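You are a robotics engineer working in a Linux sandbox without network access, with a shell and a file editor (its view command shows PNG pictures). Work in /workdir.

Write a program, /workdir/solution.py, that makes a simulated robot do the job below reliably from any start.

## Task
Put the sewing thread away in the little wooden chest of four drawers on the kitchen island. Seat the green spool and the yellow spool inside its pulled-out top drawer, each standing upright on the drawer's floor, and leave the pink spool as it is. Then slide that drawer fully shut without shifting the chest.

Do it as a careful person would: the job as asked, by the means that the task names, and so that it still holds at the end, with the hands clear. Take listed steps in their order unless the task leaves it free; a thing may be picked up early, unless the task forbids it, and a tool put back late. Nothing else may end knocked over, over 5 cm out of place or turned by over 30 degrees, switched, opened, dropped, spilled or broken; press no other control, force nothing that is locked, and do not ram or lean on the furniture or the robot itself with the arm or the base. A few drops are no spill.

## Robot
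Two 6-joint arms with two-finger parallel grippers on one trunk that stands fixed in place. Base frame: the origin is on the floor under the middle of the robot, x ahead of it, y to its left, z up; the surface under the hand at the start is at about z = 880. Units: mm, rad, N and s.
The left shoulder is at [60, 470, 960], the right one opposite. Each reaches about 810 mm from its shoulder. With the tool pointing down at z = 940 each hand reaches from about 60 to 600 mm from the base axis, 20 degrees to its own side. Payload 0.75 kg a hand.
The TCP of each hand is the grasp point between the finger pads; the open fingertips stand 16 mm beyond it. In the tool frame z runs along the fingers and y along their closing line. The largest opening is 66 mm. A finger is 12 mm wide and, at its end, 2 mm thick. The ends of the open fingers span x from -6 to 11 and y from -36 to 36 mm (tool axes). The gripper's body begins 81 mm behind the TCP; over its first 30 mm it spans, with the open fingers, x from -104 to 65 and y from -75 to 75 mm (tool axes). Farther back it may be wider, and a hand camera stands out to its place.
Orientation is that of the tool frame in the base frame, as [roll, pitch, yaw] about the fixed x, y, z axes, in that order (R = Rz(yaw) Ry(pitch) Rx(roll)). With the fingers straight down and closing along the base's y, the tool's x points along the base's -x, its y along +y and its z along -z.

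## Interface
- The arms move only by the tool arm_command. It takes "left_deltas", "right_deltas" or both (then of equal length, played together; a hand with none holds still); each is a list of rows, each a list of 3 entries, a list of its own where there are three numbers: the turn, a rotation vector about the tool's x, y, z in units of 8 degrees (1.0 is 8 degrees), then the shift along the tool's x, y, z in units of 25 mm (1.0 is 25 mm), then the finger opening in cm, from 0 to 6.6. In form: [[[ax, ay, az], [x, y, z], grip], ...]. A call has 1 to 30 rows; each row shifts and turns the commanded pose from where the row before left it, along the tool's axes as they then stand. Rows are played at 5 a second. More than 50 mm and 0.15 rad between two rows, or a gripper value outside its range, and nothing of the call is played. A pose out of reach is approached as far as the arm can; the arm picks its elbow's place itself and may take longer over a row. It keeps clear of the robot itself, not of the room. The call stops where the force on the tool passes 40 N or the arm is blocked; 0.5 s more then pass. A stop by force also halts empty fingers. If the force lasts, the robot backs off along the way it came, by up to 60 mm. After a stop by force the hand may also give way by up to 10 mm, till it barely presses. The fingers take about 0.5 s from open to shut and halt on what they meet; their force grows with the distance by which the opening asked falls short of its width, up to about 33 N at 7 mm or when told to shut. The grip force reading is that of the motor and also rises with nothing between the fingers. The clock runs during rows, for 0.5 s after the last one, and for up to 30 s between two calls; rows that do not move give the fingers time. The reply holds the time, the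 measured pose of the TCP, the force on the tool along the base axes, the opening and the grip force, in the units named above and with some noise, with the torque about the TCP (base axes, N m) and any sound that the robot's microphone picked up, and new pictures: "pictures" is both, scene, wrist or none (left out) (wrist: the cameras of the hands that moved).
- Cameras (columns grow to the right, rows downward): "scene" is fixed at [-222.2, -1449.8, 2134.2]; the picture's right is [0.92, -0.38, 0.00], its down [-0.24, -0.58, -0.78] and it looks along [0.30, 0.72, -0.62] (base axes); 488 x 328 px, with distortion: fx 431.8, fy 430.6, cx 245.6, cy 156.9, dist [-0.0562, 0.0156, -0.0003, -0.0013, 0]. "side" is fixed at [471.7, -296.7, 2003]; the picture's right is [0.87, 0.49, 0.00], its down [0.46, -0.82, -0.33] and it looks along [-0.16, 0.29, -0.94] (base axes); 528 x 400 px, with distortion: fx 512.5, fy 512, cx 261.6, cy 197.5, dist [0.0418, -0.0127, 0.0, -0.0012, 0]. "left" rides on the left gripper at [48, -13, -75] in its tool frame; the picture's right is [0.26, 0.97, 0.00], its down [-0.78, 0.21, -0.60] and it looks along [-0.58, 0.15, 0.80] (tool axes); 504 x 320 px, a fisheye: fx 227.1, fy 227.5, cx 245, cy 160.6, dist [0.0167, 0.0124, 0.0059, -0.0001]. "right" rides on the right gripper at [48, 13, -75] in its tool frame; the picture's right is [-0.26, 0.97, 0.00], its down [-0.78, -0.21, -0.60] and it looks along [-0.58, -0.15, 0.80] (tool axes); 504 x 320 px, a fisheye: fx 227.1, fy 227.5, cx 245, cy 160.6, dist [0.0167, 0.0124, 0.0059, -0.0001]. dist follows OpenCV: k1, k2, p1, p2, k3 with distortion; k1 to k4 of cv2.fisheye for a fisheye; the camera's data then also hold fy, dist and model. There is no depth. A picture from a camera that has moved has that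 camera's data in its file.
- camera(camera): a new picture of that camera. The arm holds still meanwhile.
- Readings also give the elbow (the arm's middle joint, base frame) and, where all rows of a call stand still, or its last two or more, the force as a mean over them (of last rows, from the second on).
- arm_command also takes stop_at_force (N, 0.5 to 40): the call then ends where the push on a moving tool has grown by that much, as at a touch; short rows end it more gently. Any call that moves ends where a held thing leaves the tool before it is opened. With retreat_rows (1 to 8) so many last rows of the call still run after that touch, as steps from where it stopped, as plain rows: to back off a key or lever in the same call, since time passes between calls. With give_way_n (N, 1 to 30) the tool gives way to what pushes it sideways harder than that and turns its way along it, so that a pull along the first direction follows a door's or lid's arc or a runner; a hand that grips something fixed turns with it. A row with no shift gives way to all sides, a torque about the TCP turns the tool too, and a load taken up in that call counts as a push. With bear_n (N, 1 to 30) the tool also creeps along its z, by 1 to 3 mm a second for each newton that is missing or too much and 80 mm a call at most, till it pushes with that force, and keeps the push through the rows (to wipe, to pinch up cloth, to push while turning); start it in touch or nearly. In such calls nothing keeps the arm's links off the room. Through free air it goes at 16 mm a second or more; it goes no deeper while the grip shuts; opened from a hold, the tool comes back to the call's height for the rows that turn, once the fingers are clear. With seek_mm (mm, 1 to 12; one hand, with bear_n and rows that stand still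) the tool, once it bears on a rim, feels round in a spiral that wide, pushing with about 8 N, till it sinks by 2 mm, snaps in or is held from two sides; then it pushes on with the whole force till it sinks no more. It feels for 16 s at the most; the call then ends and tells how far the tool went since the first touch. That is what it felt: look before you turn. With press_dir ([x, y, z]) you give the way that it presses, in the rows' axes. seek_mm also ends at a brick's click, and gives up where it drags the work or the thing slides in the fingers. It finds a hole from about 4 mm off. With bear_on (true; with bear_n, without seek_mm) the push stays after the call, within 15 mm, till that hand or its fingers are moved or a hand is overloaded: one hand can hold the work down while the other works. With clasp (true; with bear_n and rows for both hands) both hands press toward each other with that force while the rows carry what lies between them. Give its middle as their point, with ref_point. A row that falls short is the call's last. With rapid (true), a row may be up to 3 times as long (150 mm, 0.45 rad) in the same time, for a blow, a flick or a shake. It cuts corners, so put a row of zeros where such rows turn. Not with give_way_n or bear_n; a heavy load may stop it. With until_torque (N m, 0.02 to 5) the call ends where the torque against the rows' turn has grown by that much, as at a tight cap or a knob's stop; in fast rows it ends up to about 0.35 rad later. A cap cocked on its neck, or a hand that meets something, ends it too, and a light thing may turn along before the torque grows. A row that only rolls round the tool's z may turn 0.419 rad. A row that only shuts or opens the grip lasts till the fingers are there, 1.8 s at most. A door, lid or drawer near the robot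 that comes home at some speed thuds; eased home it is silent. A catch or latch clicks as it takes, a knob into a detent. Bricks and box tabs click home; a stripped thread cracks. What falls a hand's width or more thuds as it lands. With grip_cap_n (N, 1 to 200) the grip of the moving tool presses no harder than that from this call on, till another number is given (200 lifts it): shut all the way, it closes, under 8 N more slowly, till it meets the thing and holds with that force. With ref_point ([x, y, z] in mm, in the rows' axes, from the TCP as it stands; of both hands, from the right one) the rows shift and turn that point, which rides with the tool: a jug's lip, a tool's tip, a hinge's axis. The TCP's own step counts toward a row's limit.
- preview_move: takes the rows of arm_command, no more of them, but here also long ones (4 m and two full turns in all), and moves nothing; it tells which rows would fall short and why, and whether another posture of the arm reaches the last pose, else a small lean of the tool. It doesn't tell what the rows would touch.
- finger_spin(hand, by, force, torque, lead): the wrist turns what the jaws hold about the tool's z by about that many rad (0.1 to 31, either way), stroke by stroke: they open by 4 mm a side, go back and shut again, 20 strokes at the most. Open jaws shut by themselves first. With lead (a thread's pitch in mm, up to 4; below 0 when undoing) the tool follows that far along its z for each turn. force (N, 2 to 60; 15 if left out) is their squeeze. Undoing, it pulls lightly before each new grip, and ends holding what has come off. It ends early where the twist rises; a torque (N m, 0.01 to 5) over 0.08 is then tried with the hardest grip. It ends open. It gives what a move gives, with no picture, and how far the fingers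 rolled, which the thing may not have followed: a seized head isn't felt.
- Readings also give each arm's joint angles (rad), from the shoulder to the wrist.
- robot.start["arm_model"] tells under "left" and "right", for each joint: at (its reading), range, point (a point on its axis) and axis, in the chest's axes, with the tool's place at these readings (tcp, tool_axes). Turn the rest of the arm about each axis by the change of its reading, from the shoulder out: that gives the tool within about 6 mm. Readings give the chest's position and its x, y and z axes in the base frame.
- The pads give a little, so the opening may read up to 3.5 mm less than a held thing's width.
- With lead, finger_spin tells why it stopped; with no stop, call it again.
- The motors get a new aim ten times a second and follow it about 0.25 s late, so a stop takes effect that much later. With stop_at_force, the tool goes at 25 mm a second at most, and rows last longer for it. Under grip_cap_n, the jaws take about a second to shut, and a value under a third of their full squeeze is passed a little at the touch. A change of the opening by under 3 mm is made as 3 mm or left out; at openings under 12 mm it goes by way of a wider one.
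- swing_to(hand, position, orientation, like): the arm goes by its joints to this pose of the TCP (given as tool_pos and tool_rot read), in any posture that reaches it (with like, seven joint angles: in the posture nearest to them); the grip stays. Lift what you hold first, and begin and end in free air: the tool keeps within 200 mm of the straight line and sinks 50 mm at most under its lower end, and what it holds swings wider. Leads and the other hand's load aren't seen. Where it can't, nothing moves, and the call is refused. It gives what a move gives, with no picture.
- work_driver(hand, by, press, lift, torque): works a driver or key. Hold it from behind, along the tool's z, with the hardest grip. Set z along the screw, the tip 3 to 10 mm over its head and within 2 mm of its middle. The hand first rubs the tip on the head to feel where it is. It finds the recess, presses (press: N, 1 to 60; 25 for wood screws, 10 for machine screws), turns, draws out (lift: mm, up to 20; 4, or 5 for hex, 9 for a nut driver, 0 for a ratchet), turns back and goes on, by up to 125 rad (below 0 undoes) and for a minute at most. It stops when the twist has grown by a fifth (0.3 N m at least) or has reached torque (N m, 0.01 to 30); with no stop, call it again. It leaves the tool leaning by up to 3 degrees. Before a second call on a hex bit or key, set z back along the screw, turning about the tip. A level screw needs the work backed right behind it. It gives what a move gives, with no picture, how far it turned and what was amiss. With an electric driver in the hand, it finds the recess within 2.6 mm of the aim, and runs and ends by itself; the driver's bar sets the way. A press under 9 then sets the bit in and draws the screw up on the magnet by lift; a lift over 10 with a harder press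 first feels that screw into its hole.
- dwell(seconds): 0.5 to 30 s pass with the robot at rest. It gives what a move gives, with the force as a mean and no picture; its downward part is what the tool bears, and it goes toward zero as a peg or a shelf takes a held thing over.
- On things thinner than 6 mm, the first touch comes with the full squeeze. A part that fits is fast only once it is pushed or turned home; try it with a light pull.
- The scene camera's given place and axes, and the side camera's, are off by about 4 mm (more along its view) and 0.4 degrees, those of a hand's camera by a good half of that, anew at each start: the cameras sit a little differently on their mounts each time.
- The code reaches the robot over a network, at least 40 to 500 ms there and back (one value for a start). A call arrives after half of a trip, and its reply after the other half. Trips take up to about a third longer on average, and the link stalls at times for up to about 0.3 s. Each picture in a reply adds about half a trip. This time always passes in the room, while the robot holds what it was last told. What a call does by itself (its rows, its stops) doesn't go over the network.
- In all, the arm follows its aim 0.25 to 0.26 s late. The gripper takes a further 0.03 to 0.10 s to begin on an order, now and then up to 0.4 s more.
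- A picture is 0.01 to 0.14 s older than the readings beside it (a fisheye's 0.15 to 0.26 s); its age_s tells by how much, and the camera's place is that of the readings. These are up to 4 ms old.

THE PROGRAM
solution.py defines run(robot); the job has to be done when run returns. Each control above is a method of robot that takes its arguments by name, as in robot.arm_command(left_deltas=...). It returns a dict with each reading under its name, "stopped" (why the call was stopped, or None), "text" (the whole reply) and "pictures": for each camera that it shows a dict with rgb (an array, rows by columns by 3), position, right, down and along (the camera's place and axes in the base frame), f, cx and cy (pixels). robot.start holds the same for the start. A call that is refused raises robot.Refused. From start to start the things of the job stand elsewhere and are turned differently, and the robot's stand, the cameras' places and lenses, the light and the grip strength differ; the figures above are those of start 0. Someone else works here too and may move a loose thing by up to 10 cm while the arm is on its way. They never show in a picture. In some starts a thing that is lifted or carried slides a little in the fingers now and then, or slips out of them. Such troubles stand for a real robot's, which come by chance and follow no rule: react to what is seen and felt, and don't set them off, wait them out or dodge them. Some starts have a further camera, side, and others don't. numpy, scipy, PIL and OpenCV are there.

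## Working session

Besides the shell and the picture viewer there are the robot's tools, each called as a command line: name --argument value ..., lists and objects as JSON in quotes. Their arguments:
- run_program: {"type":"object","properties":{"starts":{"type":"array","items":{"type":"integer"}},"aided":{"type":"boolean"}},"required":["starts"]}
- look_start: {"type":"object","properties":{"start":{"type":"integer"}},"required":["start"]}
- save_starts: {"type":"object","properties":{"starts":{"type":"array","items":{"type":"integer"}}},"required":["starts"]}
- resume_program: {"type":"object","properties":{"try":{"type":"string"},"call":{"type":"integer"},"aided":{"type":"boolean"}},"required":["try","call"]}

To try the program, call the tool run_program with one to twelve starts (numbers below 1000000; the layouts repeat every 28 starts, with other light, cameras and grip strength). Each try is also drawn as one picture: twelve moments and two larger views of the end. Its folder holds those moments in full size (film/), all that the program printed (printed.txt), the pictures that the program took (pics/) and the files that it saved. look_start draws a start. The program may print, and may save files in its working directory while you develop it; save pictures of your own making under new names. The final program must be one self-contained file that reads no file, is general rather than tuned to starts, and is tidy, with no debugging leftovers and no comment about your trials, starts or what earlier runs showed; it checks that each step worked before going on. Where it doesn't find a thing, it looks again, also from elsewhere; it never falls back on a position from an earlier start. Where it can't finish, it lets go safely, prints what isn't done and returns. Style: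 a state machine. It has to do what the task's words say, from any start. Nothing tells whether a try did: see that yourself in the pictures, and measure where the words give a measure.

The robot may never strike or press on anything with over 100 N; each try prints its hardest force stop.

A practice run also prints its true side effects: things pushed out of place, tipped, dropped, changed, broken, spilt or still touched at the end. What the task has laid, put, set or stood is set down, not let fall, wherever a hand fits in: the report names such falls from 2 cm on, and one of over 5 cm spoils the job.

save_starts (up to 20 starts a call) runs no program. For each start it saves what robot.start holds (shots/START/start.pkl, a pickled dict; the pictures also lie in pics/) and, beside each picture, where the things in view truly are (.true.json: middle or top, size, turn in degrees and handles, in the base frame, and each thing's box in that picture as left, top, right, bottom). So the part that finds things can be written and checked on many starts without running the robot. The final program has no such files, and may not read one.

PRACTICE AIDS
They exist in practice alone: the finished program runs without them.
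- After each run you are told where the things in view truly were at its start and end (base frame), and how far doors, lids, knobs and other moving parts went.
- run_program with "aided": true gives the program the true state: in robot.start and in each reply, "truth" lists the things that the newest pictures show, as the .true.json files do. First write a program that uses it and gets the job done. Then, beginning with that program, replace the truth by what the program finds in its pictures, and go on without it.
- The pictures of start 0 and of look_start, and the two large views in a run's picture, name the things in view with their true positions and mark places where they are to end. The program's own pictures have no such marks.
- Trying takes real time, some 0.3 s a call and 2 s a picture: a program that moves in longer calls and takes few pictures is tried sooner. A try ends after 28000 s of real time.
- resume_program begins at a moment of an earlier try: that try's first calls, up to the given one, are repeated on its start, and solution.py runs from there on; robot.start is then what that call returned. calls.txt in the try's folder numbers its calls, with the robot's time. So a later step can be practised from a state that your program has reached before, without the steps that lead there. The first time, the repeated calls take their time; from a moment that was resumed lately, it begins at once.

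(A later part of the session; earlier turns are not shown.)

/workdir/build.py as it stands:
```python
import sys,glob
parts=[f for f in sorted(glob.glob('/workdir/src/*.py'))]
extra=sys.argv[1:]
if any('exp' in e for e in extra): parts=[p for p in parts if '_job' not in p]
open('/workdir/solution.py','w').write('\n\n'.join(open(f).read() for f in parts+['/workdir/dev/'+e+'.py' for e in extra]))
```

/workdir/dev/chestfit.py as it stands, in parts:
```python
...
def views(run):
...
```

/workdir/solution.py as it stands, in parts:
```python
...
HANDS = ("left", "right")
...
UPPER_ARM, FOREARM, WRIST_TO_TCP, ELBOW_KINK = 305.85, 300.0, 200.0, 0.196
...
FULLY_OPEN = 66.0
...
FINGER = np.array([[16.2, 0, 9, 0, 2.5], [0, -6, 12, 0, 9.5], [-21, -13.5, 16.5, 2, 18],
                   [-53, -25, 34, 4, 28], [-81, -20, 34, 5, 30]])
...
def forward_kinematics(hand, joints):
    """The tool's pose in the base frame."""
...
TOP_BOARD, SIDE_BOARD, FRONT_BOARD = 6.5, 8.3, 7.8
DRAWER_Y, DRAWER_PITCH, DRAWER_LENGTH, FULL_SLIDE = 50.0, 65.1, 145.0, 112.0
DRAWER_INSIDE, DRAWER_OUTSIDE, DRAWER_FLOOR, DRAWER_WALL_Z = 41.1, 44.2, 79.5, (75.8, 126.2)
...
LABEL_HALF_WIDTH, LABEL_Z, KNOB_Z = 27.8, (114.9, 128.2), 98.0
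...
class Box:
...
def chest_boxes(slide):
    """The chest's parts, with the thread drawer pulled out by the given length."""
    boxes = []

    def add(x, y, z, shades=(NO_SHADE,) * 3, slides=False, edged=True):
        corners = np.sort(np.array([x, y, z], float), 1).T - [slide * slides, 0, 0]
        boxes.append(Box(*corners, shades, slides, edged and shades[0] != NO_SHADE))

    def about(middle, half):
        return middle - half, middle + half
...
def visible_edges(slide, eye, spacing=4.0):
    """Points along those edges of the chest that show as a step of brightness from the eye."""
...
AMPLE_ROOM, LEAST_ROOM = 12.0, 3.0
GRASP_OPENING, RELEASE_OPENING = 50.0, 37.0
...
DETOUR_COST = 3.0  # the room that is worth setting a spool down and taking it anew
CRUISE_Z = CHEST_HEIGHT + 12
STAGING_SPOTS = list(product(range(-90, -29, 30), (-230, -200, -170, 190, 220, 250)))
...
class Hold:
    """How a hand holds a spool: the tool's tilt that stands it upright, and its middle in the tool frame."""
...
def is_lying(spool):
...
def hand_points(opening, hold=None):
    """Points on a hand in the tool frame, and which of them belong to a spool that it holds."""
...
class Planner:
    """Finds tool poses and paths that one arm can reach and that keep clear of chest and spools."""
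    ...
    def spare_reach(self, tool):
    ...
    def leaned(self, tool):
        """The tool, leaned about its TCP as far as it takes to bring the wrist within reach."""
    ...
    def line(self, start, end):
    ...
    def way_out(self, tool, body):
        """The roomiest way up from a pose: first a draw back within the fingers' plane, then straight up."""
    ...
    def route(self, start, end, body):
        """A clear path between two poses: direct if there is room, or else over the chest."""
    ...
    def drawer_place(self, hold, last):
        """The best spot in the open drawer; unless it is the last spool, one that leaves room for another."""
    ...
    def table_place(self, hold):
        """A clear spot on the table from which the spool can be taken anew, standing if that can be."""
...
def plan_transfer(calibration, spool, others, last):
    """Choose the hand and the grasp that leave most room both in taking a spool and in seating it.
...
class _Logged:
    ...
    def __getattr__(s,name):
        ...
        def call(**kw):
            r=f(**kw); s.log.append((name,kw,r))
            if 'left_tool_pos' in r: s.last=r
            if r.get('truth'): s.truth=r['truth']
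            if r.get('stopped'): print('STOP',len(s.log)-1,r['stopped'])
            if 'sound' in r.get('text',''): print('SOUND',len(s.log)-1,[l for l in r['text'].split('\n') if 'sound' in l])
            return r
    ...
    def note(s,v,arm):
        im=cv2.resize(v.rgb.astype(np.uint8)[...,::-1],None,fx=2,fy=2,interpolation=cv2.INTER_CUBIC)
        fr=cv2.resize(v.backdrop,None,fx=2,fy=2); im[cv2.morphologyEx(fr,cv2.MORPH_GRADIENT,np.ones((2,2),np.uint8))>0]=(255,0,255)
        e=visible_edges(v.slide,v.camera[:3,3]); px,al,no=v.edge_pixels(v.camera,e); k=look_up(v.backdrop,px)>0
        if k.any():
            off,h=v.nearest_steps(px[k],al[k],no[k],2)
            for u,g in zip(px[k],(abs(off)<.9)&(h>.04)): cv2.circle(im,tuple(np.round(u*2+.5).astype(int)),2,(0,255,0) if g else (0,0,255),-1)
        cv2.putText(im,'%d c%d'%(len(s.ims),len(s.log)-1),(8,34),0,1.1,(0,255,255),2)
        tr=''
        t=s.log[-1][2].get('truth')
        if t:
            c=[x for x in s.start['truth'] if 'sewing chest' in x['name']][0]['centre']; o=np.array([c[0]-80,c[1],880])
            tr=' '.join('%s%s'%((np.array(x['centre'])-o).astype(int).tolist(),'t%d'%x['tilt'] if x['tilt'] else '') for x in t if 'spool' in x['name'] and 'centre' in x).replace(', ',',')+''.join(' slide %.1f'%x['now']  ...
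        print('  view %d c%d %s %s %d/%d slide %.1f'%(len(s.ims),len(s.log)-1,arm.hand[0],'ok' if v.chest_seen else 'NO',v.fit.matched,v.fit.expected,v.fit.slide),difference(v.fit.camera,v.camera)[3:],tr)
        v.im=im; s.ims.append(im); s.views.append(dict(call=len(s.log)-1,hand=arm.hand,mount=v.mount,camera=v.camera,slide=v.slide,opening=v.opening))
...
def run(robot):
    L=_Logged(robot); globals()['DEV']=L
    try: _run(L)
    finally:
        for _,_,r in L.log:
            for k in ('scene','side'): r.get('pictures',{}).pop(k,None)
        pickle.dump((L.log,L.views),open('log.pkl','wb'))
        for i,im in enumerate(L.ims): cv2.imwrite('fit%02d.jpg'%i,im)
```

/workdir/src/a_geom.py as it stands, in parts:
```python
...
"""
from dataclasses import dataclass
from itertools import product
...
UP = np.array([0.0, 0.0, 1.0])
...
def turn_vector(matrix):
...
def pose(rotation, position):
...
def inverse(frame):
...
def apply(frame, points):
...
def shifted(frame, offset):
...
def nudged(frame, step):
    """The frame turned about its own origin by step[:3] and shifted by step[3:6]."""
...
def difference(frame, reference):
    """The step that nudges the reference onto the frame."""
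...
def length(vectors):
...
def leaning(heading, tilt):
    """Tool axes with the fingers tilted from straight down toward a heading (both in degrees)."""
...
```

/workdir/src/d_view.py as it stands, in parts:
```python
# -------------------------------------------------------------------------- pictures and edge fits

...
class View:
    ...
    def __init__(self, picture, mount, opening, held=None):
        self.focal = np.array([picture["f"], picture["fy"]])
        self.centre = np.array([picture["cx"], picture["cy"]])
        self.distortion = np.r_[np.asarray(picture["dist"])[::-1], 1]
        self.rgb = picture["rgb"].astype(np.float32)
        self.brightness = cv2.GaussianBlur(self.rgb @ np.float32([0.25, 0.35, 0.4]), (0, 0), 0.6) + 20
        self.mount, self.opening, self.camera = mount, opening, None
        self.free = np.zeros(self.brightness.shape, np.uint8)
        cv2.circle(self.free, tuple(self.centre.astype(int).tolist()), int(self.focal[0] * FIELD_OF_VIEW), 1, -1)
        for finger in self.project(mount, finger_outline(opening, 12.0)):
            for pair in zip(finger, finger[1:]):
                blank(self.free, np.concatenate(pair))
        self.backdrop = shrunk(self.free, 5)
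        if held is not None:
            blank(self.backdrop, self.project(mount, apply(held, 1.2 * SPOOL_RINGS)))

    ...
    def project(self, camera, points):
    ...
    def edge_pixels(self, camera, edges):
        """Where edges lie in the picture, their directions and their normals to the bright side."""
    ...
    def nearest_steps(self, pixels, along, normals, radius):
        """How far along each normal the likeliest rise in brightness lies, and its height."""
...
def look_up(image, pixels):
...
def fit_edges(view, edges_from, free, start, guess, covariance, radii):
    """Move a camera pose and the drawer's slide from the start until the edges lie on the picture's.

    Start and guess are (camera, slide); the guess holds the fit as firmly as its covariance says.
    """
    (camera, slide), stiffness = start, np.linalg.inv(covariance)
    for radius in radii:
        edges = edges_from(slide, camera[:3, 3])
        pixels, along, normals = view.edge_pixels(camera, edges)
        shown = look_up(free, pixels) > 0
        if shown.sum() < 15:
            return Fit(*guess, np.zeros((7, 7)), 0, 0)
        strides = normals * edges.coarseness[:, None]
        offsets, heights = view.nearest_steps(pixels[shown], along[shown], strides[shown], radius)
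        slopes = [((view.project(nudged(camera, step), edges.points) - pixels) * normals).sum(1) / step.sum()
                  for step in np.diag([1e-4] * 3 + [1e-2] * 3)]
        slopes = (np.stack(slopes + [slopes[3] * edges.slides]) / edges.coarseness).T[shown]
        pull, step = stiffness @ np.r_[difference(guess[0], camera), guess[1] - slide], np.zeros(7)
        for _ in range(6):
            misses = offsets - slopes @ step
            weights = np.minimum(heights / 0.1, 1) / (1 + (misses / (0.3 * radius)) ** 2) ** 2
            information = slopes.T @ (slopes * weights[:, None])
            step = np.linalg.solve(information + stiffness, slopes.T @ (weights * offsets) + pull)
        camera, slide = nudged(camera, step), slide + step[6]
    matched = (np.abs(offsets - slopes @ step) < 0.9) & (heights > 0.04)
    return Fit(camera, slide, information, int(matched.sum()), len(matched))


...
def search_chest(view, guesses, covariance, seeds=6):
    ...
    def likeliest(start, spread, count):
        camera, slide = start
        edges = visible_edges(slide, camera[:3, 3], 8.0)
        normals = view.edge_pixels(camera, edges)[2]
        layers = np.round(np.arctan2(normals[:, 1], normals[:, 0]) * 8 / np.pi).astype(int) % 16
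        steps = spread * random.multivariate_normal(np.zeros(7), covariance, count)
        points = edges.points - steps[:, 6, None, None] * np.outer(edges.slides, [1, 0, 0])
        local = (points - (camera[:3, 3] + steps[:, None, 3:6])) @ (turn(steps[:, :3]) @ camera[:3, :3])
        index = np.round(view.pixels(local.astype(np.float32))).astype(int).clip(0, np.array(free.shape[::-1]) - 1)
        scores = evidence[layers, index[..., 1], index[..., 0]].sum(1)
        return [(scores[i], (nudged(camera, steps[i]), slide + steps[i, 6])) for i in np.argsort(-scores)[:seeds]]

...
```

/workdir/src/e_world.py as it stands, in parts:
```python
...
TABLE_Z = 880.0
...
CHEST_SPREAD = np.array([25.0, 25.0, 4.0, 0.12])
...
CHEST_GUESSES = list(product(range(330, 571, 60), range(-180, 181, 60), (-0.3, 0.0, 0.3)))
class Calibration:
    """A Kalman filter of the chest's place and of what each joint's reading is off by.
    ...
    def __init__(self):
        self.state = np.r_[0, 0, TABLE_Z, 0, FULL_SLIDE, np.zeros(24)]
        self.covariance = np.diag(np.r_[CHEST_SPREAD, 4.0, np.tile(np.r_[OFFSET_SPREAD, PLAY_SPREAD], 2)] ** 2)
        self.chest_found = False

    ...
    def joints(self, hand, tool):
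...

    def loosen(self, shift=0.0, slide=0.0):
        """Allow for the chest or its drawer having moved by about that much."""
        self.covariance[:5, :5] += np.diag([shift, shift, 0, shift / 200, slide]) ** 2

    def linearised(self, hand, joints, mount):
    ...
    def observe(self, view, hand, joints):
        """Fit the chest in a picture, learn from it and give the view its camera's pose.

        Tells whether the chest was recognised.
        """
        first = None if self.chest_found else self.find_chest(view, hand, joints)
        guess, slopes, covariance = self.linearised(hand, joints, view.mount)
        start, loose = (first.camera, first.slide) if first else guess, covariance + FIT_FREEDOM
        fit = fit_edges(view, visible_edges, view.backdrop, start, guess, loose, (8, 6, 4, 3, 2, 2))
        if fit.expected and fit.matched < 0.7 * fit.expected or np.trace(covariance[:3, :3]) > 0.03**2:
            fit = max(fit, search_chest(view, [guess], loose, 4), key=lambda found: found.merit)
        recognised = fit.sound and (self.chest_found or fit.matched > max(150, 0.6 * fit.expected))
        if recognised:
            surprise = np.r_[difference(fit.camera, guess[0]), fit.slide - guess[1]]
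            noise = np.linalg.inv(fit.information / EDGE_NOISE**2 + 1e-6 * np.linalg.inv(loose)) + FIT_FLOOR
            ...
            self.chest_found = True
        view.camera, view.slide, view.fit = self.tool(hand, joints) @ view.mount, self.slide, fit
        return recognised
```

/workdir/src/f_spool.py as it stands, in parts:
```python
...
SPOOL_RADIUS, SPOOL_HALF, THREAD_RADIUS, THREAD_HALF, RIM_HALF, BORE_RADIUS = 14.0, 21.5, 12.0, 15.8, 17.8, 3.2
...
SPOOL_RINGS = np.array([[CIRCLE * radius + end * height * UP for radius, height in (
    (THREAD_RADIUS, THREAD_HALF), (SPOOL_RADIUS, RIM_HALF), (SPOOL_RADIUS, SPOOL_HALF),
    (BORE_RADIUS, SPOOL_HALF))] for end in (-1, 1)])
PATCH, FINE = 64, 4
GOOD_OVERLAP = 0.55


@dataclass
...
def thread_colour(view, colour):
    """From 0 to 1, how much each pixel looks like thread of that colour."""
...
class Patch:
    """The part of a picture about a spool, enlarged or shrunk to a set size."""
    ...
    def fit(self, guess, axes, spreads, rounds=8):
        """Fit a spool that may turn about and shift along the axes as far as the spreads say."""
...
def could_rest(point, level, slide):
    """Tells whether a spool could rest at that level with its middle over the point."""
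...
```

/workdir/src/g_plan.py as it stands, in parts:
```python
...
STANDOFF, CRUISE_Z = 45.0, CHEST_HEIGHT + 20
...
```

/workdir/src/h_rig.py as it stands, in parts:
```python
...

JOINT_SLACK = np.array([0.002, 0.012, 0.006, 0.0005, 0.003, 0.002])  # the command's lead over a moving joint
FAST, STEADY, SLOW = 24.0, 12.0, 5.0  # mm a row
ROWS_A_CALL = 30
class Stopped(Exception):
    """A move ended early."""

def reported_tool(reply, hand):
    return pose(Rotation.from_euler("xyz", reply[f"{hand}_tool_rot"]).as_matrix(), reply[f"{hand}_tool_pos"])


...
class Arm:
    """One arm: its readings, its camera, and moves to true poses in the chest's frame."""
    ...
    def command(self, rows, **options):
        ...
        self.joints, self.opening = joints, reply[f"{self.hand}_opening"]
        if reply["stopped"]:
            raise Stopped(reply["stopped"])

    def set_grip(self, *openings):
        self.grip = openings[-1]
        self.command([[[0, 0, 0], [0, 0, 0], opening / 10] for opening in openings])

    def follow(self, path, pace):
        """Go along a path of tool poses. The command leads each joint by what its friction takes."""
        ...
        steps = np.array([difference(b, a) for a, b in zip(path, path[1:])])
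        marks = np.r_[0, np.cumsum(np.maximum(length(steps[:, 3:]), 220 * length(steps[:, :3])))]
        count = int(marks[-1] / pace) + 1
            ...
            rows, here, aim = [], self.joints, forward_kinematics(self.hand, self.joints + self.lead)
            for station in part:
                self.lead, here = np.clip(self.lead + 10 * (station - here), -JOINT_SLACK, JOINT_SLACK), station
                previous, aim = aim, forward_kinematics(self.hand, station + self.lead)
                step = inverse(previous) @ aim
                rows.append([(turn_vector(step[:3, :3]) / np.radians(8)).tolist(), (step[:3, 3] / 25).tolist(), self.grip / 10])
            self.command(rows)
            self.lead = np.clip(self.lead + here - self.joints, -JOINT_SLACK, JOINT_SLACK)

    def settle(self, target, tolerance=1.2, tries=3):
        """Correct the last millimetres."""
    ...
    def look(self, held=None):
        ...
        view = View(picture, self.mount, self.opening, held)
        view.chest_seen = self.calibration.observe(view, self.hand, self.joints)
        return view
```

```bash
cd /workdir && python3 - <<'EOF'
p='src/h_rig.py'; s=open(p).read()
s=s.replace('''JOINT_SLACK = np.array([0.002, 0.012, 0.006, 0.0005, 0.003, 0.002])  # the command's lead over a moving joint
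''','''JOINT_SLACK = np.array([0.003, 0.004, 0.007, 0.0005, 0.003, 0.002])  # the command's lead over a moving joint
SLACK_BY_REACH = np.array([0, 2.7e-5, 0, 0, 0, 0])  # and its growth with each mm that the arm reaches out
''')
s=s.replace('''def reported_tool(''','''def joint_slack(joints):
    reach = UPPER_ARM * np.sin(joints[1] + ELBOW_KINK) + FOREARM * np.sin(joints[1] + joints[2])
    return JOINT_SLACK + SLACK_BY_REACH * abs(reach)


def row(step, opening):
    """A row of arm_command for a step that is given as a pose in the tool's frame."""
    return [(turn_vector(step[:3, :3]) / np.radians(8)).tolist(), (step[:3, 3] / 25).tolist(), opening / 10]


def reported_tool(''',1)
s=s.replace('''        if reply["stopped"]:
            raise''','''        if reply["stopped"]:
            self.lead = np.zeros(6)
            raise''')
s=s.replace('''        self.command([[[0, 0, 0], [0, 0, 0], opening / 10] for opening in openings])
''','''        self.command([row(np.eye(4), opening) for opening in openings])

    def shift(self, offset):
        """Move the command by a short offset, gently and with no lead for friction."""
        count = int(length(offset) / 2.5) + 1
        self.command([row(pose(np.eye(3), offset @ self.tool[:3, :3] / count), self.grip)] * count)
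''')
s=s.replace("220 * length(steps","280 * length(steps")
a=s.index("            for station in part:"); b=s.index("    def settle")
s=s[:a]+'''            for station in part:
                slack = joint_slack(station)
                self.lead, here = np.clip(self.lead + 10 * (station - here), -slack, slack), station
                previous, aim = aim, forward_kinematics(self.hand, station + self.lead)
                rows.append(row(inverse(previous) @ aim, self.grip))
            self.command(rows)
            self.lead = np.clip(self.lead + here - self.joints, -slack, slack)

'''+s[b:]
s=s.replace("        view.chest_seen = self.calibration.observe(view, self.hand, self.joints)","        self.calibration.observe(view, self.hand, self.joints)")
open(p,'w').write(s)

p='src/e_world.py'; s=open(p).read()
s=s.replace('''        self.state = np.r_[0, 0, TABLE_Z, 0, FULL_SLIDE, np.zeros(24)]''','''        x, y, yaw = np.mean(CHEST_GUESSES, 0)
        self.state = np.r_[x, y, TABLE_Z, yaw, FULL_SLIDE, np.zeros(24)]''')
s=s.replace('''    def loosen(self, shift=0.0, slide=0.0):
        """Allow for the chest or its drawer having moved by about that much."""
        self.covariance[:5, :5] += np.diag([shift, shift, 0, shift / 200, slide]) ** 2
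''','''    def drawer_pushed(self, distance, doubt):
        """Expect the drawer farther in by that distance, and allow for the chest having gone along."""
        self.state[4] = max(self.slide - distance, 0)
        self.covariance[:5, :5] += np.diag([0.7, 0.3, 0, 0.003, doubt]) ** 2

    def forget_chest(self):
        self.covariance[:5, :5] += np.diag(np.r_[CHEST_SPREAD * [1, 1, 0, 1], 10.0] ** 2)
        self.chest_found = False
''')
s=s.replace('''        """Fit the chest in a picture, learn from it and give the view its camera's pose.

        Tells whether the chest was recognised.
        """''','''        """Fit the chest in a picture, learn from it and give the view its camera's pose."""''')
s=s.replace('''        recognised = fit.sound and (self.chest_found or fit.matched > max(150, 0.6 * fit.expected))
        if recognised:''','''        view.shows_chest = fit.sound and (self.chest_found or fit.matched > max(150, 0.6 * fit.expected))
        view.lacks_chest = fit.expected > 150 and fit.matched < 0.35 * fit.expected
        if view.shows_chest:''')
s=s.replace('''        view.camera, view.slide, view.fit = self.tool(hand, joints) @ view.mount, self.slide, fit
        return recognised''','''        view.camera, view.slide = self.tool(hand, joints) @ view.mount, self.slide''')
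open(p,'w').write(s)

p='src/d_view.py'; s=open(p).read()
s=s.replace('''        self.mount, self.opening, self.camera = mount, opening, None
''','''        self.mount, self.opening, self.camera, self.slide = mount, opening, None, None
        self.shows_chest = self.lacks_chest = False
''')
s=s.replace("camera, slide = nudged(camera, step), slide + step[6]","camera, slide = nudged(camera, step), max(slide + step[6], -1.5)")
s=s.replace('''        steps = spread * random.multivariate_normal(np.zeros(7), covariance, count)
''','''        steps = spread * random.multivariate_normal(np.zeros(7), covariance, count)
        steps[:, 6] = np.maximum(steps[:, 6], -slide)
''')
open(p,'w').write(s)

p='src/f_spool.py'; s=open(p).read()
s+='''

def find_held_spool(view, colour, expected):
    """The sighting of a spool between the fingers, where it may have slid or swung from the expected pose."""
    patch, axes = Patch(view, thread_colour(view, colour), expected[:3, 3]), (view.camera @ inverse(view.mount))[:3, :3]
    best = patch.fit(expected, axes, HELD_SPREADS)
    if best.misfit > 0.25:
        for swing, drop in product((-0.7, -0.35, 0, 0.35, 0.7), (-8, 0, 8)):
            start = nudged(expected, np.r_[swing * axes[:, 1], drop * axes[:, 2]])
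            sighting = patch.fit(start, axes, HELD_SPREADS)
            best = sighting if sighting.misfit < best.misfit - 0.05 else best
    return best if best.overlap > GOOD_OVERLAP else None
'''
s=s.replace("GOOD_OVERLAP = 0.55\n","GOOD_OVERLAP = 0.55\nHELD_SPREADS = (0.03, 0.3, 0, 6, 1, 6)\n")
open(p,'w').write(s)
EOF
cat > src/i_job.py <<'EOF'
# ------------------------------------------------------------------------------- the state machine

COLOURS = ("green", "yellow")
PARKING = {"left": pose(leaning(-20, 10), [-190, 340, 250]), "right": pose(leaning(20, 10), [-190, -340, 250])}
# Hand, tool pose, and the middle of what its camera sees best from there.
LOOKOUTS = [(hand, pose(leaning(heading, tilt), position), np.array(middle)) for hand, position, heading, tilt, middle in (
    ("left", (-150, 110, 260), -25, 8, (-90, 110, 20)), ("left", (-130, 290, 210), -35, 10, (-70, 250, 20)),
    ("left", (-60, 110, 200), -60, 20, (-55, 55, 100)), ("left", (20, 250, 210), -70, 5, (50, 190, 20)),
    ("left", (-110, 190, 100), -75, 30, (-70, 60, 0)), ("left", (-130, 400, 240), 0, 10, (0, 400, 20)),
    ("right", (-150, -270, 220), 30, 10, (-70, -250, 20)), ("right", (-130, -170, 190), 40, 10, (-80, -110, 20)),
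    ("right", (-90, -40, 200), 55, 20, (-55, 40, 110)), ("right", (20, -250, 210), 70, 5, (60, -190, 20)),
    ("right", (-110, -130, 100), 70, 30, (-70, 0, 0)), ("right", (-130, -400, 240), 0, 10, (0, -400, 20)))]
WATCH_POSE = pose(leaning(65, 20), [-100, -140, 150])
SIGHT_RANGE = 420.0
CLOSING_OPENINGS, HOLDING_RANGE = (38.0, 33.0, 29.0, 24.0, 18.0), (21.5, 32.0)
PUSH_OPENING, PUSH_TILT = 54.0, 45.0
SHUT_GAP, CHEST_LEEWAY = 0.8, 6.0
MOST_VISITS = 20


class GiveUp(Exception):
    """The job can't be finished."""


def is_seated(spool, slide):
    x, y, z = spool[:3, 3]
    return not is_lying(spool) and abs(z - DRAWER_FLOOR - SPOOL_HALF) < 5 and could_rest((x, y), DRAWER_FLOOR, slide)


def pushing_pose(slide):
    """The tool's pose with a fingertip on either side of the knob of the drawer at that slide."""
    axes = leaning(0, PUSH_TILT)
    return pose(axes, [-slide - FRONT_BOARD, DRAWER_Y, KNOB_Z] - FINGER[0, 0] * axes[:, 2])


class Job:
    """Each state is a method that does one step, checks it, and returns the state to go on with."""

    def __init__(self, robot):
        self.robot, self.calibration = robot, Calibration()
        self.arms = {hand: Arm(robot, self.calibration, hand) for hand in HANDS}
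        self.arm, self.parked = self.arms["left"], set()
        self.spools, self.last_seen, self.detoured = {}, {}, set()
        self.colour = self.plan = self.hold = self.place = self.chest_before = self.failure = None

    def run(self):
        state, visits = self.survey, Counter()
        while state:
            visits[state.__name__] += 1
            try:
                if visits[state.__name__] > MOST_VISITS:
                    raise GiveUp(f"the step '{state.__name__}' fails again and again")
                state = state()
            except (Stopped, self.robot.Refused) as stop:
                print(f"Stopped in '{state.__name__}': {stop}")
                state = self.recover
            except GiveUp as reason:
                state = None if self.failure else self.give_up
                self.failure, visits = self.failure or reason, Counter()
        self.report()

    # Helpers of the states.

    def planner(self, arm=None):
        return Planner(self.calibration, (arm or self.arm).hand, self.spools.values())

    def travel(self, arm, target, pace=FAST):
        planner, hold = self.planner(arm), self.hold if arm is self.arm else None
        body = hand_points(max(arm.opening, arm.grip), hold, resting=False)
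        self.parked.discard(arm.hand)
        arm.follow(planner.route(arm.tool, planner.leaned(target), body), STEADY if hold else pace)

    def park(self, arm):
        if arm.hand not in self.parked:
            self.travel(arm, PARKING[arm.hand])
            self.parked.add(arm.hand)

    def take_turn(self, hand):
        """Park the other arm, so that this one has the table to itself."""
        self.park(self.arms["right" if hand == "left" else "left"])
        self.arm = self.arms[hand]
        self.parked.discard(hand)

    def look(self):
        return self.arm.look(self.hold.pose if self.hold else None)

    def look_from(self, hand, tool):
        self.take_turn(hand)
        self.travel(self.arm, tool)
        if not self.hold and self.arm.grip < FULLY_OPEN:
            self.arm.set_grip(FULLY_OPEN)
        return self.look()

    def sight(self, view, colour):
        sighting = find_spool(view, colour)
        near = sighting and length(sighting.pose[:3, 3] - view.camera[:3, 3]) < SIGHT_RANGE
        return sighting if near and (colour in COLOURS or is_seated(sighting.pose, view.slide)) else None

    def remember(self, colour, spool):
        self.spools[colour], self.last_seen[colour] = spool, spool[:3, 3]

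    def note_standing(self, view):
        for colour in (*COLOURS, "pink"):
            sighting = None if self.hold and colour == self.colour else self.sight(view, colour)
            if sighting and not is_lying(sighting.pose):
                self.remember(colour, sighting.pose)

    def seated(self, colour):
        return colour in self.spools and is_seated(self.spools[colour], self.calibration.slide)

    def is_last(self):
        return all(self.seated(colour) for colour in COLOURS if colour != self.colour)

    def lift(self, pace):
        """Leave a tight spot by the roomiest way."""
        first, second = self.planner().way_out(self.arm.tool, hand_points(self.arm.opening, self.hold))
        self.arm.follow(first, SLOW)
        self.arm.follow(second, pace)

    def check_hold(self, view):
        """Measure how the spool sits between the fingers."""
        if not HOLDING_RANGE[0] < self.arm.opening < HOLDING_RANGE[1]:
            raise Stopped(f"the {self.colour} spool is not between the fingers")
        sighting = find_held_spool(view, self.colour, self.arm.tool @ self.hold.pose)
        if sighting:
            spool = inverse(self.arm.tool) @ sighting.pose
            self.hold = Hold(np.degrees(np.arctan2(-spool[0, 2], -spool[2, 2])), spool[:3, 3])

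    def choose_place(self):
        planner = self.planner()
        if self.plan.staging:
            place = planner.table_place(self.hold, [self.plan.staging])
        else:
            place = planner.drawer_place(self.hold, self.is_last())
        return place or planner.table_place(self.hold, STAGING_SPOTS)

    def place_pose(self, height=0.0):
        tool = self.hold.tool(self.place.heading, self.place.centre, self.place.lying)
        return self.planner().leaned(shifted(tool, height * UP))

    def place_still_serves(self):
        planner, tool = self.planner(), self.hold.tool(self.place.heading, self.place.centre, self.place.lying)
        room = planner.room([tool], hand_points(RELEASE_OPENING, self.hold))[0]
        return planner.spare_reach(tool) > -4 and room > max(LEAST_ROOM, self.place.room - 3)

    # The states.

    def survey(self):
        """Find the chest, and let each arm see it twice, which also tells where its hand truly is."""
        for hand in [self.arm.hand] if self.hold else HANDS:
            sights = 0
            for _, tool, _ in (entry for entry in LOOKOUTS if entry[0] == hand):
                if sights < 2 and (self.calibration.chest_found or tool[2, 3] > CRUISE_Z + 30):
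                    view = self.look_from(hand, tool)
                    if view.shows_chest:
                        sights += 1
                        self.note_standing(view)
            if not sights and self.calibration.chest_found:
                raise GiveUp(f"the {hand} hand's camera doesn't recognise the chest")
        if not self.calibration.chest_found:
            raise GiveUp("the chest is not to be found")
        return self.carry if self.hold else self.choose

    def lose_chest(self):
        """The chest isn't where it was: all places have to be found anew."""
        self.calibration.forget_chest()
        self.spools.clear()
        return self.survey

    def choose(self):
        waiting = [colour for colour in COLOURS if not self.seated(colour)]
        if not waiting:
            return self.meet_drawer
        self.colour = waiting[0]
        return self.reach if self.colour in self.spools else self.search

    def search(self):
        """Look for the spool from one lookout after another. One that seems to lie is looked at twice."""
        self.spools.pop(self.colour, None)
        middle, lying = self.last_seen.get(self.colour, np.zeros(3)), []
        for hand, tool, _ in sorted(LOOKOUTS, key=lambda entry: length((entry[2] - middle) * [1, 1, 2])):
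            view = self.look_from(hand, tool)
            if view.lacks_chest:
                return self.lose_chest
            sighting = self.sight(view, self.colour)
            if sighting and not is_lying(sighting.pose):
                self.remember(self.colour, sighting.pose)
                return self.choose
            lying += [sighting] if sighting else []
            if len(lying) == 2:
                break
        if not lying:
            raise GiveUp(f"the {self.colour} spool is not to be found")
        self.remember(self.colour, min(lying, key=lambda sighting: sighting.misfit).pose)
        return self.choose

    def reach(self):
        """Plan the spool's transfer, hover before it and make sure that it is still there."""
        spool = self.spools[self.colour]
        others = [place for colour, place in self.spools.items() if colour != self.colour]
        detour_cost = 50.0 if self.colour in self.detoured else DETOUR_COST
        self.plan = plan_transfer(self.calibration, spool, others, self.is_last(), detour_cost)
        if not self.plan:
            return self.search
        self.take_turn(self.plan.hand)
        self.arm.grip = GRASP_OPENING
        self.travel(self.arm, self.approach()[0])
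        view = self.look()
        if view.lacks_chest:
            return self.lose_chest
        sighting = self.sight(view, self.colour)
        if not sighting:
            return self.search
        self.remember(self.colour, sighting.pose)
        as_planned = (length(sighting.pose[:3, 3] - spool[:3, 3]) < 6 and abs(sighting.pose[:3, 2] @ spool[:3, 2]) > 0.99)
        return self.grasp if as_planned and not self.seated(self.colour) else self.choose

    def approach(self):
        """The path from the hovering pose to the planned grasp of the spool where it was last seen."""
        take, others = self.plan.take, [place for colour, place in self.spools.items() if colour != self.colour]
        tool = self.plan.hold.tool(take.heading, self.spools[self.colour][:3, 3], take.lying)
        way = Planner(self.calibration, self.plan.hand, others).way_out(tool, hand_points(GRASP_OPENING))[0]
        return way[::-1] + [tool]

    def grasp(self):
        """Bring the fingers about the spool, look once more, and close them."""
        path = self.approach()
        self.arm.settle(path[0], 3.0)
        self.arm.follow(path[1:-2], SLOW)
        self.arm.settle(path[-1])
        sighting, spool = self.sight(self.look(), self.colour), self.spools[self.colour]
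        if not sighting or length(sighting.pose[:3, 3] - spool[:3, 3]) > 9:
            self.lift(STEADY)
            return self.search
        self.remember(self.colour, sighting.pose)
        self.arm.settle(self.approach()[-1], 2.0)
        self.hold = self.plan.hold
        del self.spools[self.colour]
        self.arm.set_grip(*CLOSING_OPENINGS)
        self.check_hold(self.look())
        return self.carry

    def carry(self):
        """Lift the spool and take it to above its place."""
        self.lift(STEADY)
        self.place = self.choose_place()
        if not self.place:
            raise GiveUp(f"there is no place for the {self.colour} spool")
        self.travel(self.arm, self.place_pose(CRUISE_Z + SPOOL_HALF - self.place.centre[2]))
        return self.set_down

    def set_down(self):
        """Lower the spool in ever shorter steps, checking the hold and the place before each."""
        for height in (STANDOFF + 5, 16, 5, 0, 0, 0):
            view = self.look()
            if view.lacks_chest:
                self.lift(STEADY)
                return self.lose_chest
            self.check_hold(view)
            if not self.place_still_serves():
                return self.carry
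            target = self.place_pose(height)
            miss = difference(target, self.arm.tool)
            if height == 0 and abs(miss[5]) < 1.2 and length(miss[3:5]) < 3 and length(miss[:3]) < 0.06:
                break
            self.arm.follow(self.planner().line(self.arm.tool, target), SLOW)
        return self.release

    def release(self):
        self.arm.set_grip(27.0, 32.0, RELEASE_OPENING)
        spool, self.hold = self.arm.tool @ self.hold.pose, None
        self.remember(self.colour, spool)
        if self.plan.staging:
            self.detoured.add(self.colour)
        self.arm.follow(self.planner().way_out(self.arm.tool, hand_points(RELEASE_OPENING))[0], SLOW)
        return self.finish if self.failure else self.verify

    def verify(self):
        """See that the spool stands where it was left, and that the others still stand, too."""
        self.arm.set_grip(GRASP_OPENING)
        view = self.look()
        del self.spools[self.colour]
        self.note_standing(view)
        for colour in COLOURS:
            sighting = self.sight(view, colour)
            if sighting and is_lying(sighting.pose):
                self.spools.pop(colour, None)
        return self.choose

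    def meet_drawer(self):
        """The right hand's camera watches the gap, and the left hand goes before the drawer's front."""
        self.take_turn("left")
        self.arm.grip = PUSH_OPENING
        self.travel(self.arm, pushing_pose(self.calibration.slide + 30))
        self.look()
        self.travel(self.arms["right"], WATCH_POSE)
        if not self.arms["right"].look().shows_chest:
            return self.lose_chest
        if self.chest_before is None:
            self.chest_before = self.calibration.chest
        return self.push

    def watch_drawer(self, advance, doubt):
        """Measure the gap after a push, and see that the chest has stayed where it was."""
        self.calibration.drawer_pushed(advance, doubt)
        slide = self.calibration.slide
        if not self.arms["right"].look().shows_chest:
            raise Stopped("the drawer is out of sight")
        if length(difference(self.calibration.chest, self.chest_before)[3:]) > CHEST_LEEWAY:
            raise GiveUp("the chest gives way before the drawer does")
        return slide

    def push(self):
        """Slide the drawer most of the way in."""
        for gap in (80.0, 50.0, 25.0):
            if self.calibration.slide > gap:
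                self.arm.follow(self.planner().line(self.arm.tool, pushing_pose(gap)), SLOW)
                self.watch_drawer(self.calibration.slide - gap, 6.0)
        return self.ease_home

    def ease_home(self):
        """Close the rest of the gap by its measured width, as the chest slides if pushed beyond that."""
        gap = max(self.calibration.slide, 0)
        advance = gap + 1.2 if gap < 3 else 0.75 * gap
        self.arm.shift(np.array([advance, 0, 0]))
        self.watch_drawer(advance, 1.5)
        return self.withdraw if gap < 3 and self.calibration.slide < SHUT_GAP else self.ease_home

    def withdraw(self):
        """Take the hand off the drawer and see that it stays shut."""
        self.arm.shift(np.array([-40.0, 0, 0]))
        self.watch_drawer(0, 1.5)
        return self.finish if self.calibration.slide < 2 * SHUT_GAP else self.meet_drawer

    def recover(self):
        """After a stop: go on with a spool that is still held, or else get clear and look again."""
        self.arm.set_grip(*[self.arm.grip] * 3)
        if self.hold and HOLDING_RANGE[0] < self.arm.opening < HOLDING_RANGE[1]:
            return self.carry
        if self.hold:
            self.hold, self.last_seen[self.colour] = None, self.arm.tool[:3, 3] * [1, 1, 0.5]
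            self.arm.set_grip(RELEASE_OPENING)
        self.lift(STEADY)
        if self.failure:
            return self.finish
        return self.meet_drawer if self.chest_before is not None else self.choose

    def give_up(self):
        """Put down whatever is held, on the table."""
        if self.hold:
            self.plan.staging = min(STAGING_SPOTS, key=lambda spot: length(spot - self.arm.tool[:2, 3]))
        return self.carry if self.hold else self.finish

    def finish(self):
        self.park(self.arm)
        for arm in self.arms.values():
            self.park(arm)

    def report(self):
        undone = [f"the {colour} spool is not seated" for colour in COLOURS
                  if self.chest_before is None and not self.seated(colour)]
        undone += ["the drawer is not shut"] if self.calibration.slide > 2 * SHUT_GAP else []
        if undone:
            print(f"Not done, as {self.failure}: {'; '.join(undone)}.")
        else:
            print("Done: both spools stand in the drawer, and it is shut.")


def run(robot):
    Job(robot).run()
EOF
sed -i 's/^from dataclasses import dataclass/from collections import Counter\nfrom dataclasses import dataclass/' src/a_geom.py
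cat > dev/hook.py <<'EOF'
# development wrapper: logs every call and draws what was fitted
import pickle
np.set_printoptions(precision=1, suppress=True, linewidth=170)
_LINES=[]
def _p(*a): _LINES.append(' '.join(str(x) for x in a))
class _Logged:
    def __init__(s,robot): s.robot=robot; s.start=robot.start; s.Refused=robot.Refused; s.log=[('start',{},robot.start)]; s.ims=[]; s.last=robot.start; s.views=[]; s.states=[]
    def __getattr__(s,name):
        f=getattr(s.robot,name)
        def call(**kw):
            r=f(**kw); s.log.append((name,kw,r))
            if 'left_tool_pos' in r: s.last=r
            if r.get('stopped'): _p('STOP',len(s.log)-1,r['stopped'])
            if 'sound' in r.get('text',''): _p('SOUND',len(s.log)-1,[l for l in r['text'].split('\n') if 'sound' in l])
            return r
        return call
    def note(s,v,arm,held):
        im=cv2.resize(v.rgb.astype(np.uint8)[...,::-1],None,fx=2,fy=2,interpolation=cv2.INTER_CUBIC)
        e=visible_edges(v.slide,v.camera[:3,3]); px,al,no=v.edge_pixels(v.camera,e); k=look_up(v.backdrop,px)>0; m=0
        if k.any():
            off,h=v.nearest_steps(px[k],al[k],(no*e.coarseness[:,None])[k],2); good=(abs(off)<.9)&(h>.04); m=good.sum()
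            for u,g in zip(px[k],good): cv2.circle(im,tuple(np.round(u*2+.5).astype(int)),2,(0,255,0) if g else (0,0,255),-1)
        cv2.putText(im,'c%d %s'%(len(s.log)-1,s.states[-1] if s.states else ''),(8,620),0,1.1,(0,255,255),2)
        tr=''; t=s.log[-1][2].get('truth')
        if t:
            c=[x for x in s.start['truth'] if 'sewing chest' in x['name']][0]['centre']; o=np.array([c[0]-80,c[1],880])
            tr=' '.join('%s%s'%((np.array(x['centre'])-o).astype(int).tolist(),'t%d'%x['tilt'] if x['tilt'] else '') for x in t if 'spool' in x['name'] and 'centre' in x).replace(', ',',')+''.join(' slide %.1f'%x['now'] for x in t if x['name']=='thread drawer' and 'now' in x and x['now']<111.5)+''.join(' CHEST %s'%(np.array(x['centre'])-c) for x in t if 'sewing chest' in x['name'] and np.any(np.array(x['centre'])!=c))
        _p(' v%d c%d %s %s %d/%d s%.1f'%(len(s.ims),len(s.log)-1,arm.hand[0],'ok' if v.shows_chest else 'LACK' if v.lacks_chest else 'no',m,k.sum(),v.slide),tr)
        v.im=im; s.ims.append(im); s.views.append(dict(call=len(s.log)-1,hand=arm.hand,mount=v.mount,camera=v.camera,slide=v.slide,opening=v.opening,held=held,state=s.states[-1] if s.states else '',colour=s.job.colour))
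def _draw(v,P,col=(255,0,0)):
    for ring in (v.project(v.camera,apply(P,SPOOL_RINGS[:,[2,3]]))).reshape(-1,24,2):
        cv2.polylines(v.im,[np.round((ring*2+.5)*16).astype(np.int32)],True,col,1,cv2.LINE_AA,4)
_look=Arm.look
def _l(arm,held=None):
    v=_look(arm,held); arm.robot.note(v,arm,held); return v
Arm.look=_l
_fs=find_spool
def find_spool(v,c):
    s=_fs(v,c)
    if s: _draw(v,s.pose); _p('    ',c,s.pose[:3,3],'LYING %s'%s.pose[:2,2] if is_lying(s.pose) else '','%.2f %.2f'%(s.overlap,s.misfit))
    return s
_fh=find_held_spool
def find_held_spool(v,c,e):
    s=_fh(v,c,e)
    if s:
        _draw(v,s.pose); H=inverse(v.camera@inverse(v.mount))@s.pose
        _p('     held',s.pose[:3,3],'t%.0f'%np.degrees(np.arccos(s.pose[2,2])),'in tool',H[:3,3],'%.0f'%np.degrees(np.arctan2(-H[0,2],-H[2,2])),'%.2f %.2f'%(s.overlap,s.misfit),'op',v.opening)
    else: _p('     held NONE op',v.opening)
    return s
_follow=Arm.follow
def _f(arm,path,pace):
    _follow(arm,path,pace); d=difference(arm.tool,path[-1]); _p('       move c%d'%(len(arm.robot.log)-1),arm.hand[0],path[-1][:3,3].round(),'err',d[3:],'%.1f'%np.degrees(length(d[:3])))
Arm.follow=_f
def _wrap(name):
    f=getattr(Job,name)
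    def g(job):
        job.robot.states.append(name); _p('==',name,job.colour or '','c%d'%(len(job.robot.log)-1)); r=f(job)
        if name=='reach' and job.plan: P=job.plan; _p('   plan',P.hand,'tilt',P.hold.tilt,'h%.0f'%P.take.heading,'room %.1f'%P.take.room,P.staging,'worth %.1f'%P.worth)
        if name=='carry': P=job.place; _p('   place h',P.heading,P.centre,'room %.1f'%P.room,'spare %.0f'%job.planner().spare_reach(job.place_pose()))
        return r
    g.__name__=name; setattr(Job,name,g)
for _n in 'survey lose_chest choose search reach grasp carry set_down release verify meet_drawer push ease_home withdraw recover give_up finish'.split(): _wrap(_n)
def run(robot):
    L=_Logged(robot); L.job=Job(L)
    try: L.job.run()
    finally:
        for _,_,r in L.log:
            for k in ('scene','side'): r.get('pictures',{}).pop(k,None)
        pickle.dump((L.log,L.views),open('log.pkl','wb')); open('trace.txt','w').write('\n'.join(_LINES)+'\n')
        for i,im in enumerate(L.ims): cv2.imwrite('fit%02d.jpg'%i,im)
        print(' '.join(s[:4] for s in L.states if s!='choose'))
EOF
python3 build.py hook && python3 -c "import solution" && wc -l solution.py
```

```text
1424 solution.py
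```

run_program --starts '[11]' --aided true

```text
start 11: the program ran to its end; ended at 178 s after 90 calls; force stops 0; side effects: none; picture: runs/009_start11/film.png
truly, at the start (base frame, mm): thread spool middle [331.0, -281.0, 901.0], turned 100.0 degrees; thread drawer top [381.0, 50.0, 959.0], turned -90.0 degrees; thread spool middle [387.0, 235.0, 901.0], turned 30.0 degrees; thread drawer middle [357.0, 50.0, 976.0], slid to 112.0 (shut 0.0, open 112.0); thread spool middle [421.0, 58.0, 981.0], turned -180.0 degrees; buttons drawer middle [469.0, -50.0, 976.0], slid to 0.0 (shut 0.0, open 112.0); pegs drawer middle [469.0, 50.0, 911.0], slid to 0.0 (shut 0.0, open 112.0); coins drawer middle [469.0, -50.0, 911.0], slid to 0.0 (shut 0.0, open 112.0); little sewing chest middle [500.0, 0.0, 953.0], turned -90.0 degrees; ice dish middle [400.0, 400.0, 898.0], turned 90.0 degrees; seasoning top drawer middle [388.0, 220.0, 729.0], slid to 0.0 (shut 0.0, open 276.0); tableware top drawer middle [390.0, -220.0, 748.0], slid to 0.0 (shut 0.0, open 276.0); mandarin half middle [680.0, 188.0, 902.0], turned 90.0 degrees; yuzu half middle [680.0, 132.0, 902.0], turned 90.0 degrees; small plate middle [680.0, 160.0, 891.0], turned 90.0 degrees; pickling cucumber middle [671.0, 299.0, 903.0], turned 90.0 degrees
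truly, at the end (base frame, mm): thread spool middle [476.0, 44.0, 981.0], turned 149.0 degrees; thread spool middle [437.0, 49.0, 981.0], turned 70.0 degrees; thread drawer middle [469.0, 50.0, 976.0], slid to 0.0 (shut 0.0, open 112.0); ice dish middle [400.0, 400.0, 898.0], turned 90.0 degrees; white radish piece middle [400.0, 550.0, 930.0], turned 90.0 degrees; vacuum pump middle [388.0, 700.0, 1039.0], slid to -0.0 (shut 0.0, open 34.0); buttons drawer middle [469.0, -50.0, 976.0], slid to 0.0 (shut 0.0, open 112.0); vacuum keeper lid middle [402.0, 700.0, 975.0], turned to -0.0 degrees (shut 0.0, open 100.0); tableware top drawer middle [390.0, -220.0, 748.0], slid to 0.0 (shut 0.0, open 276.0); coins drawer middle [469.0, -50.0, 911.0], slid to 0.0 (shut 0.0, open 112.0); pegs drawer middle [469.0, 50.0, 911.0], slid to 0.0 (shut 0.0, open 112.0); thread spool middle [533.0, 58.0, 981.0], turned 180.0 degrees
truly, parts that move: thread drawer slides from 0 (shut) to 112 (open) mm: 112 at the start, -0 to 112 on the way, 0 at the end; buttons drawer slides from 0 (shut) to 112 (open) mm: 0 at the start, 0 to 0 on the way, 0 at the end; pegs drawer slides from 0 (shut) to 112 (open) mm: 0 at the start, 0 to 0 on the way, 0 at the end; coins drawer slides from 0 (shut) to 112 (open) mm: 0 at the start, 0 to 0 on the way, 0 at the end; seasoning top drawer slides from 0 (shut) to 276 (open) mm: 0 at the start, 0 to 0 on the way, 0 at the end; tableware top drawer slides from 0 (shut) to 276 (open) mm: 0 at the start, 0 to 0 on the way, 0 at the end; vacuum pump slides from 0 (shut) to 34 (open) mm: -0 at the start, -0 to -0 on the way, -0 at the end; vacuum keeper lid turns from 0 (shut) to 100 (open) degrees: -0 at the start, -0 to -0 on the way, -0 at the end
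Done: both spools stand in the drawer, and it is shut.
surv reac gras carr set_ rele veri sear reac gras carr set_ rele veri sear meet push ease ease ease with fini
```

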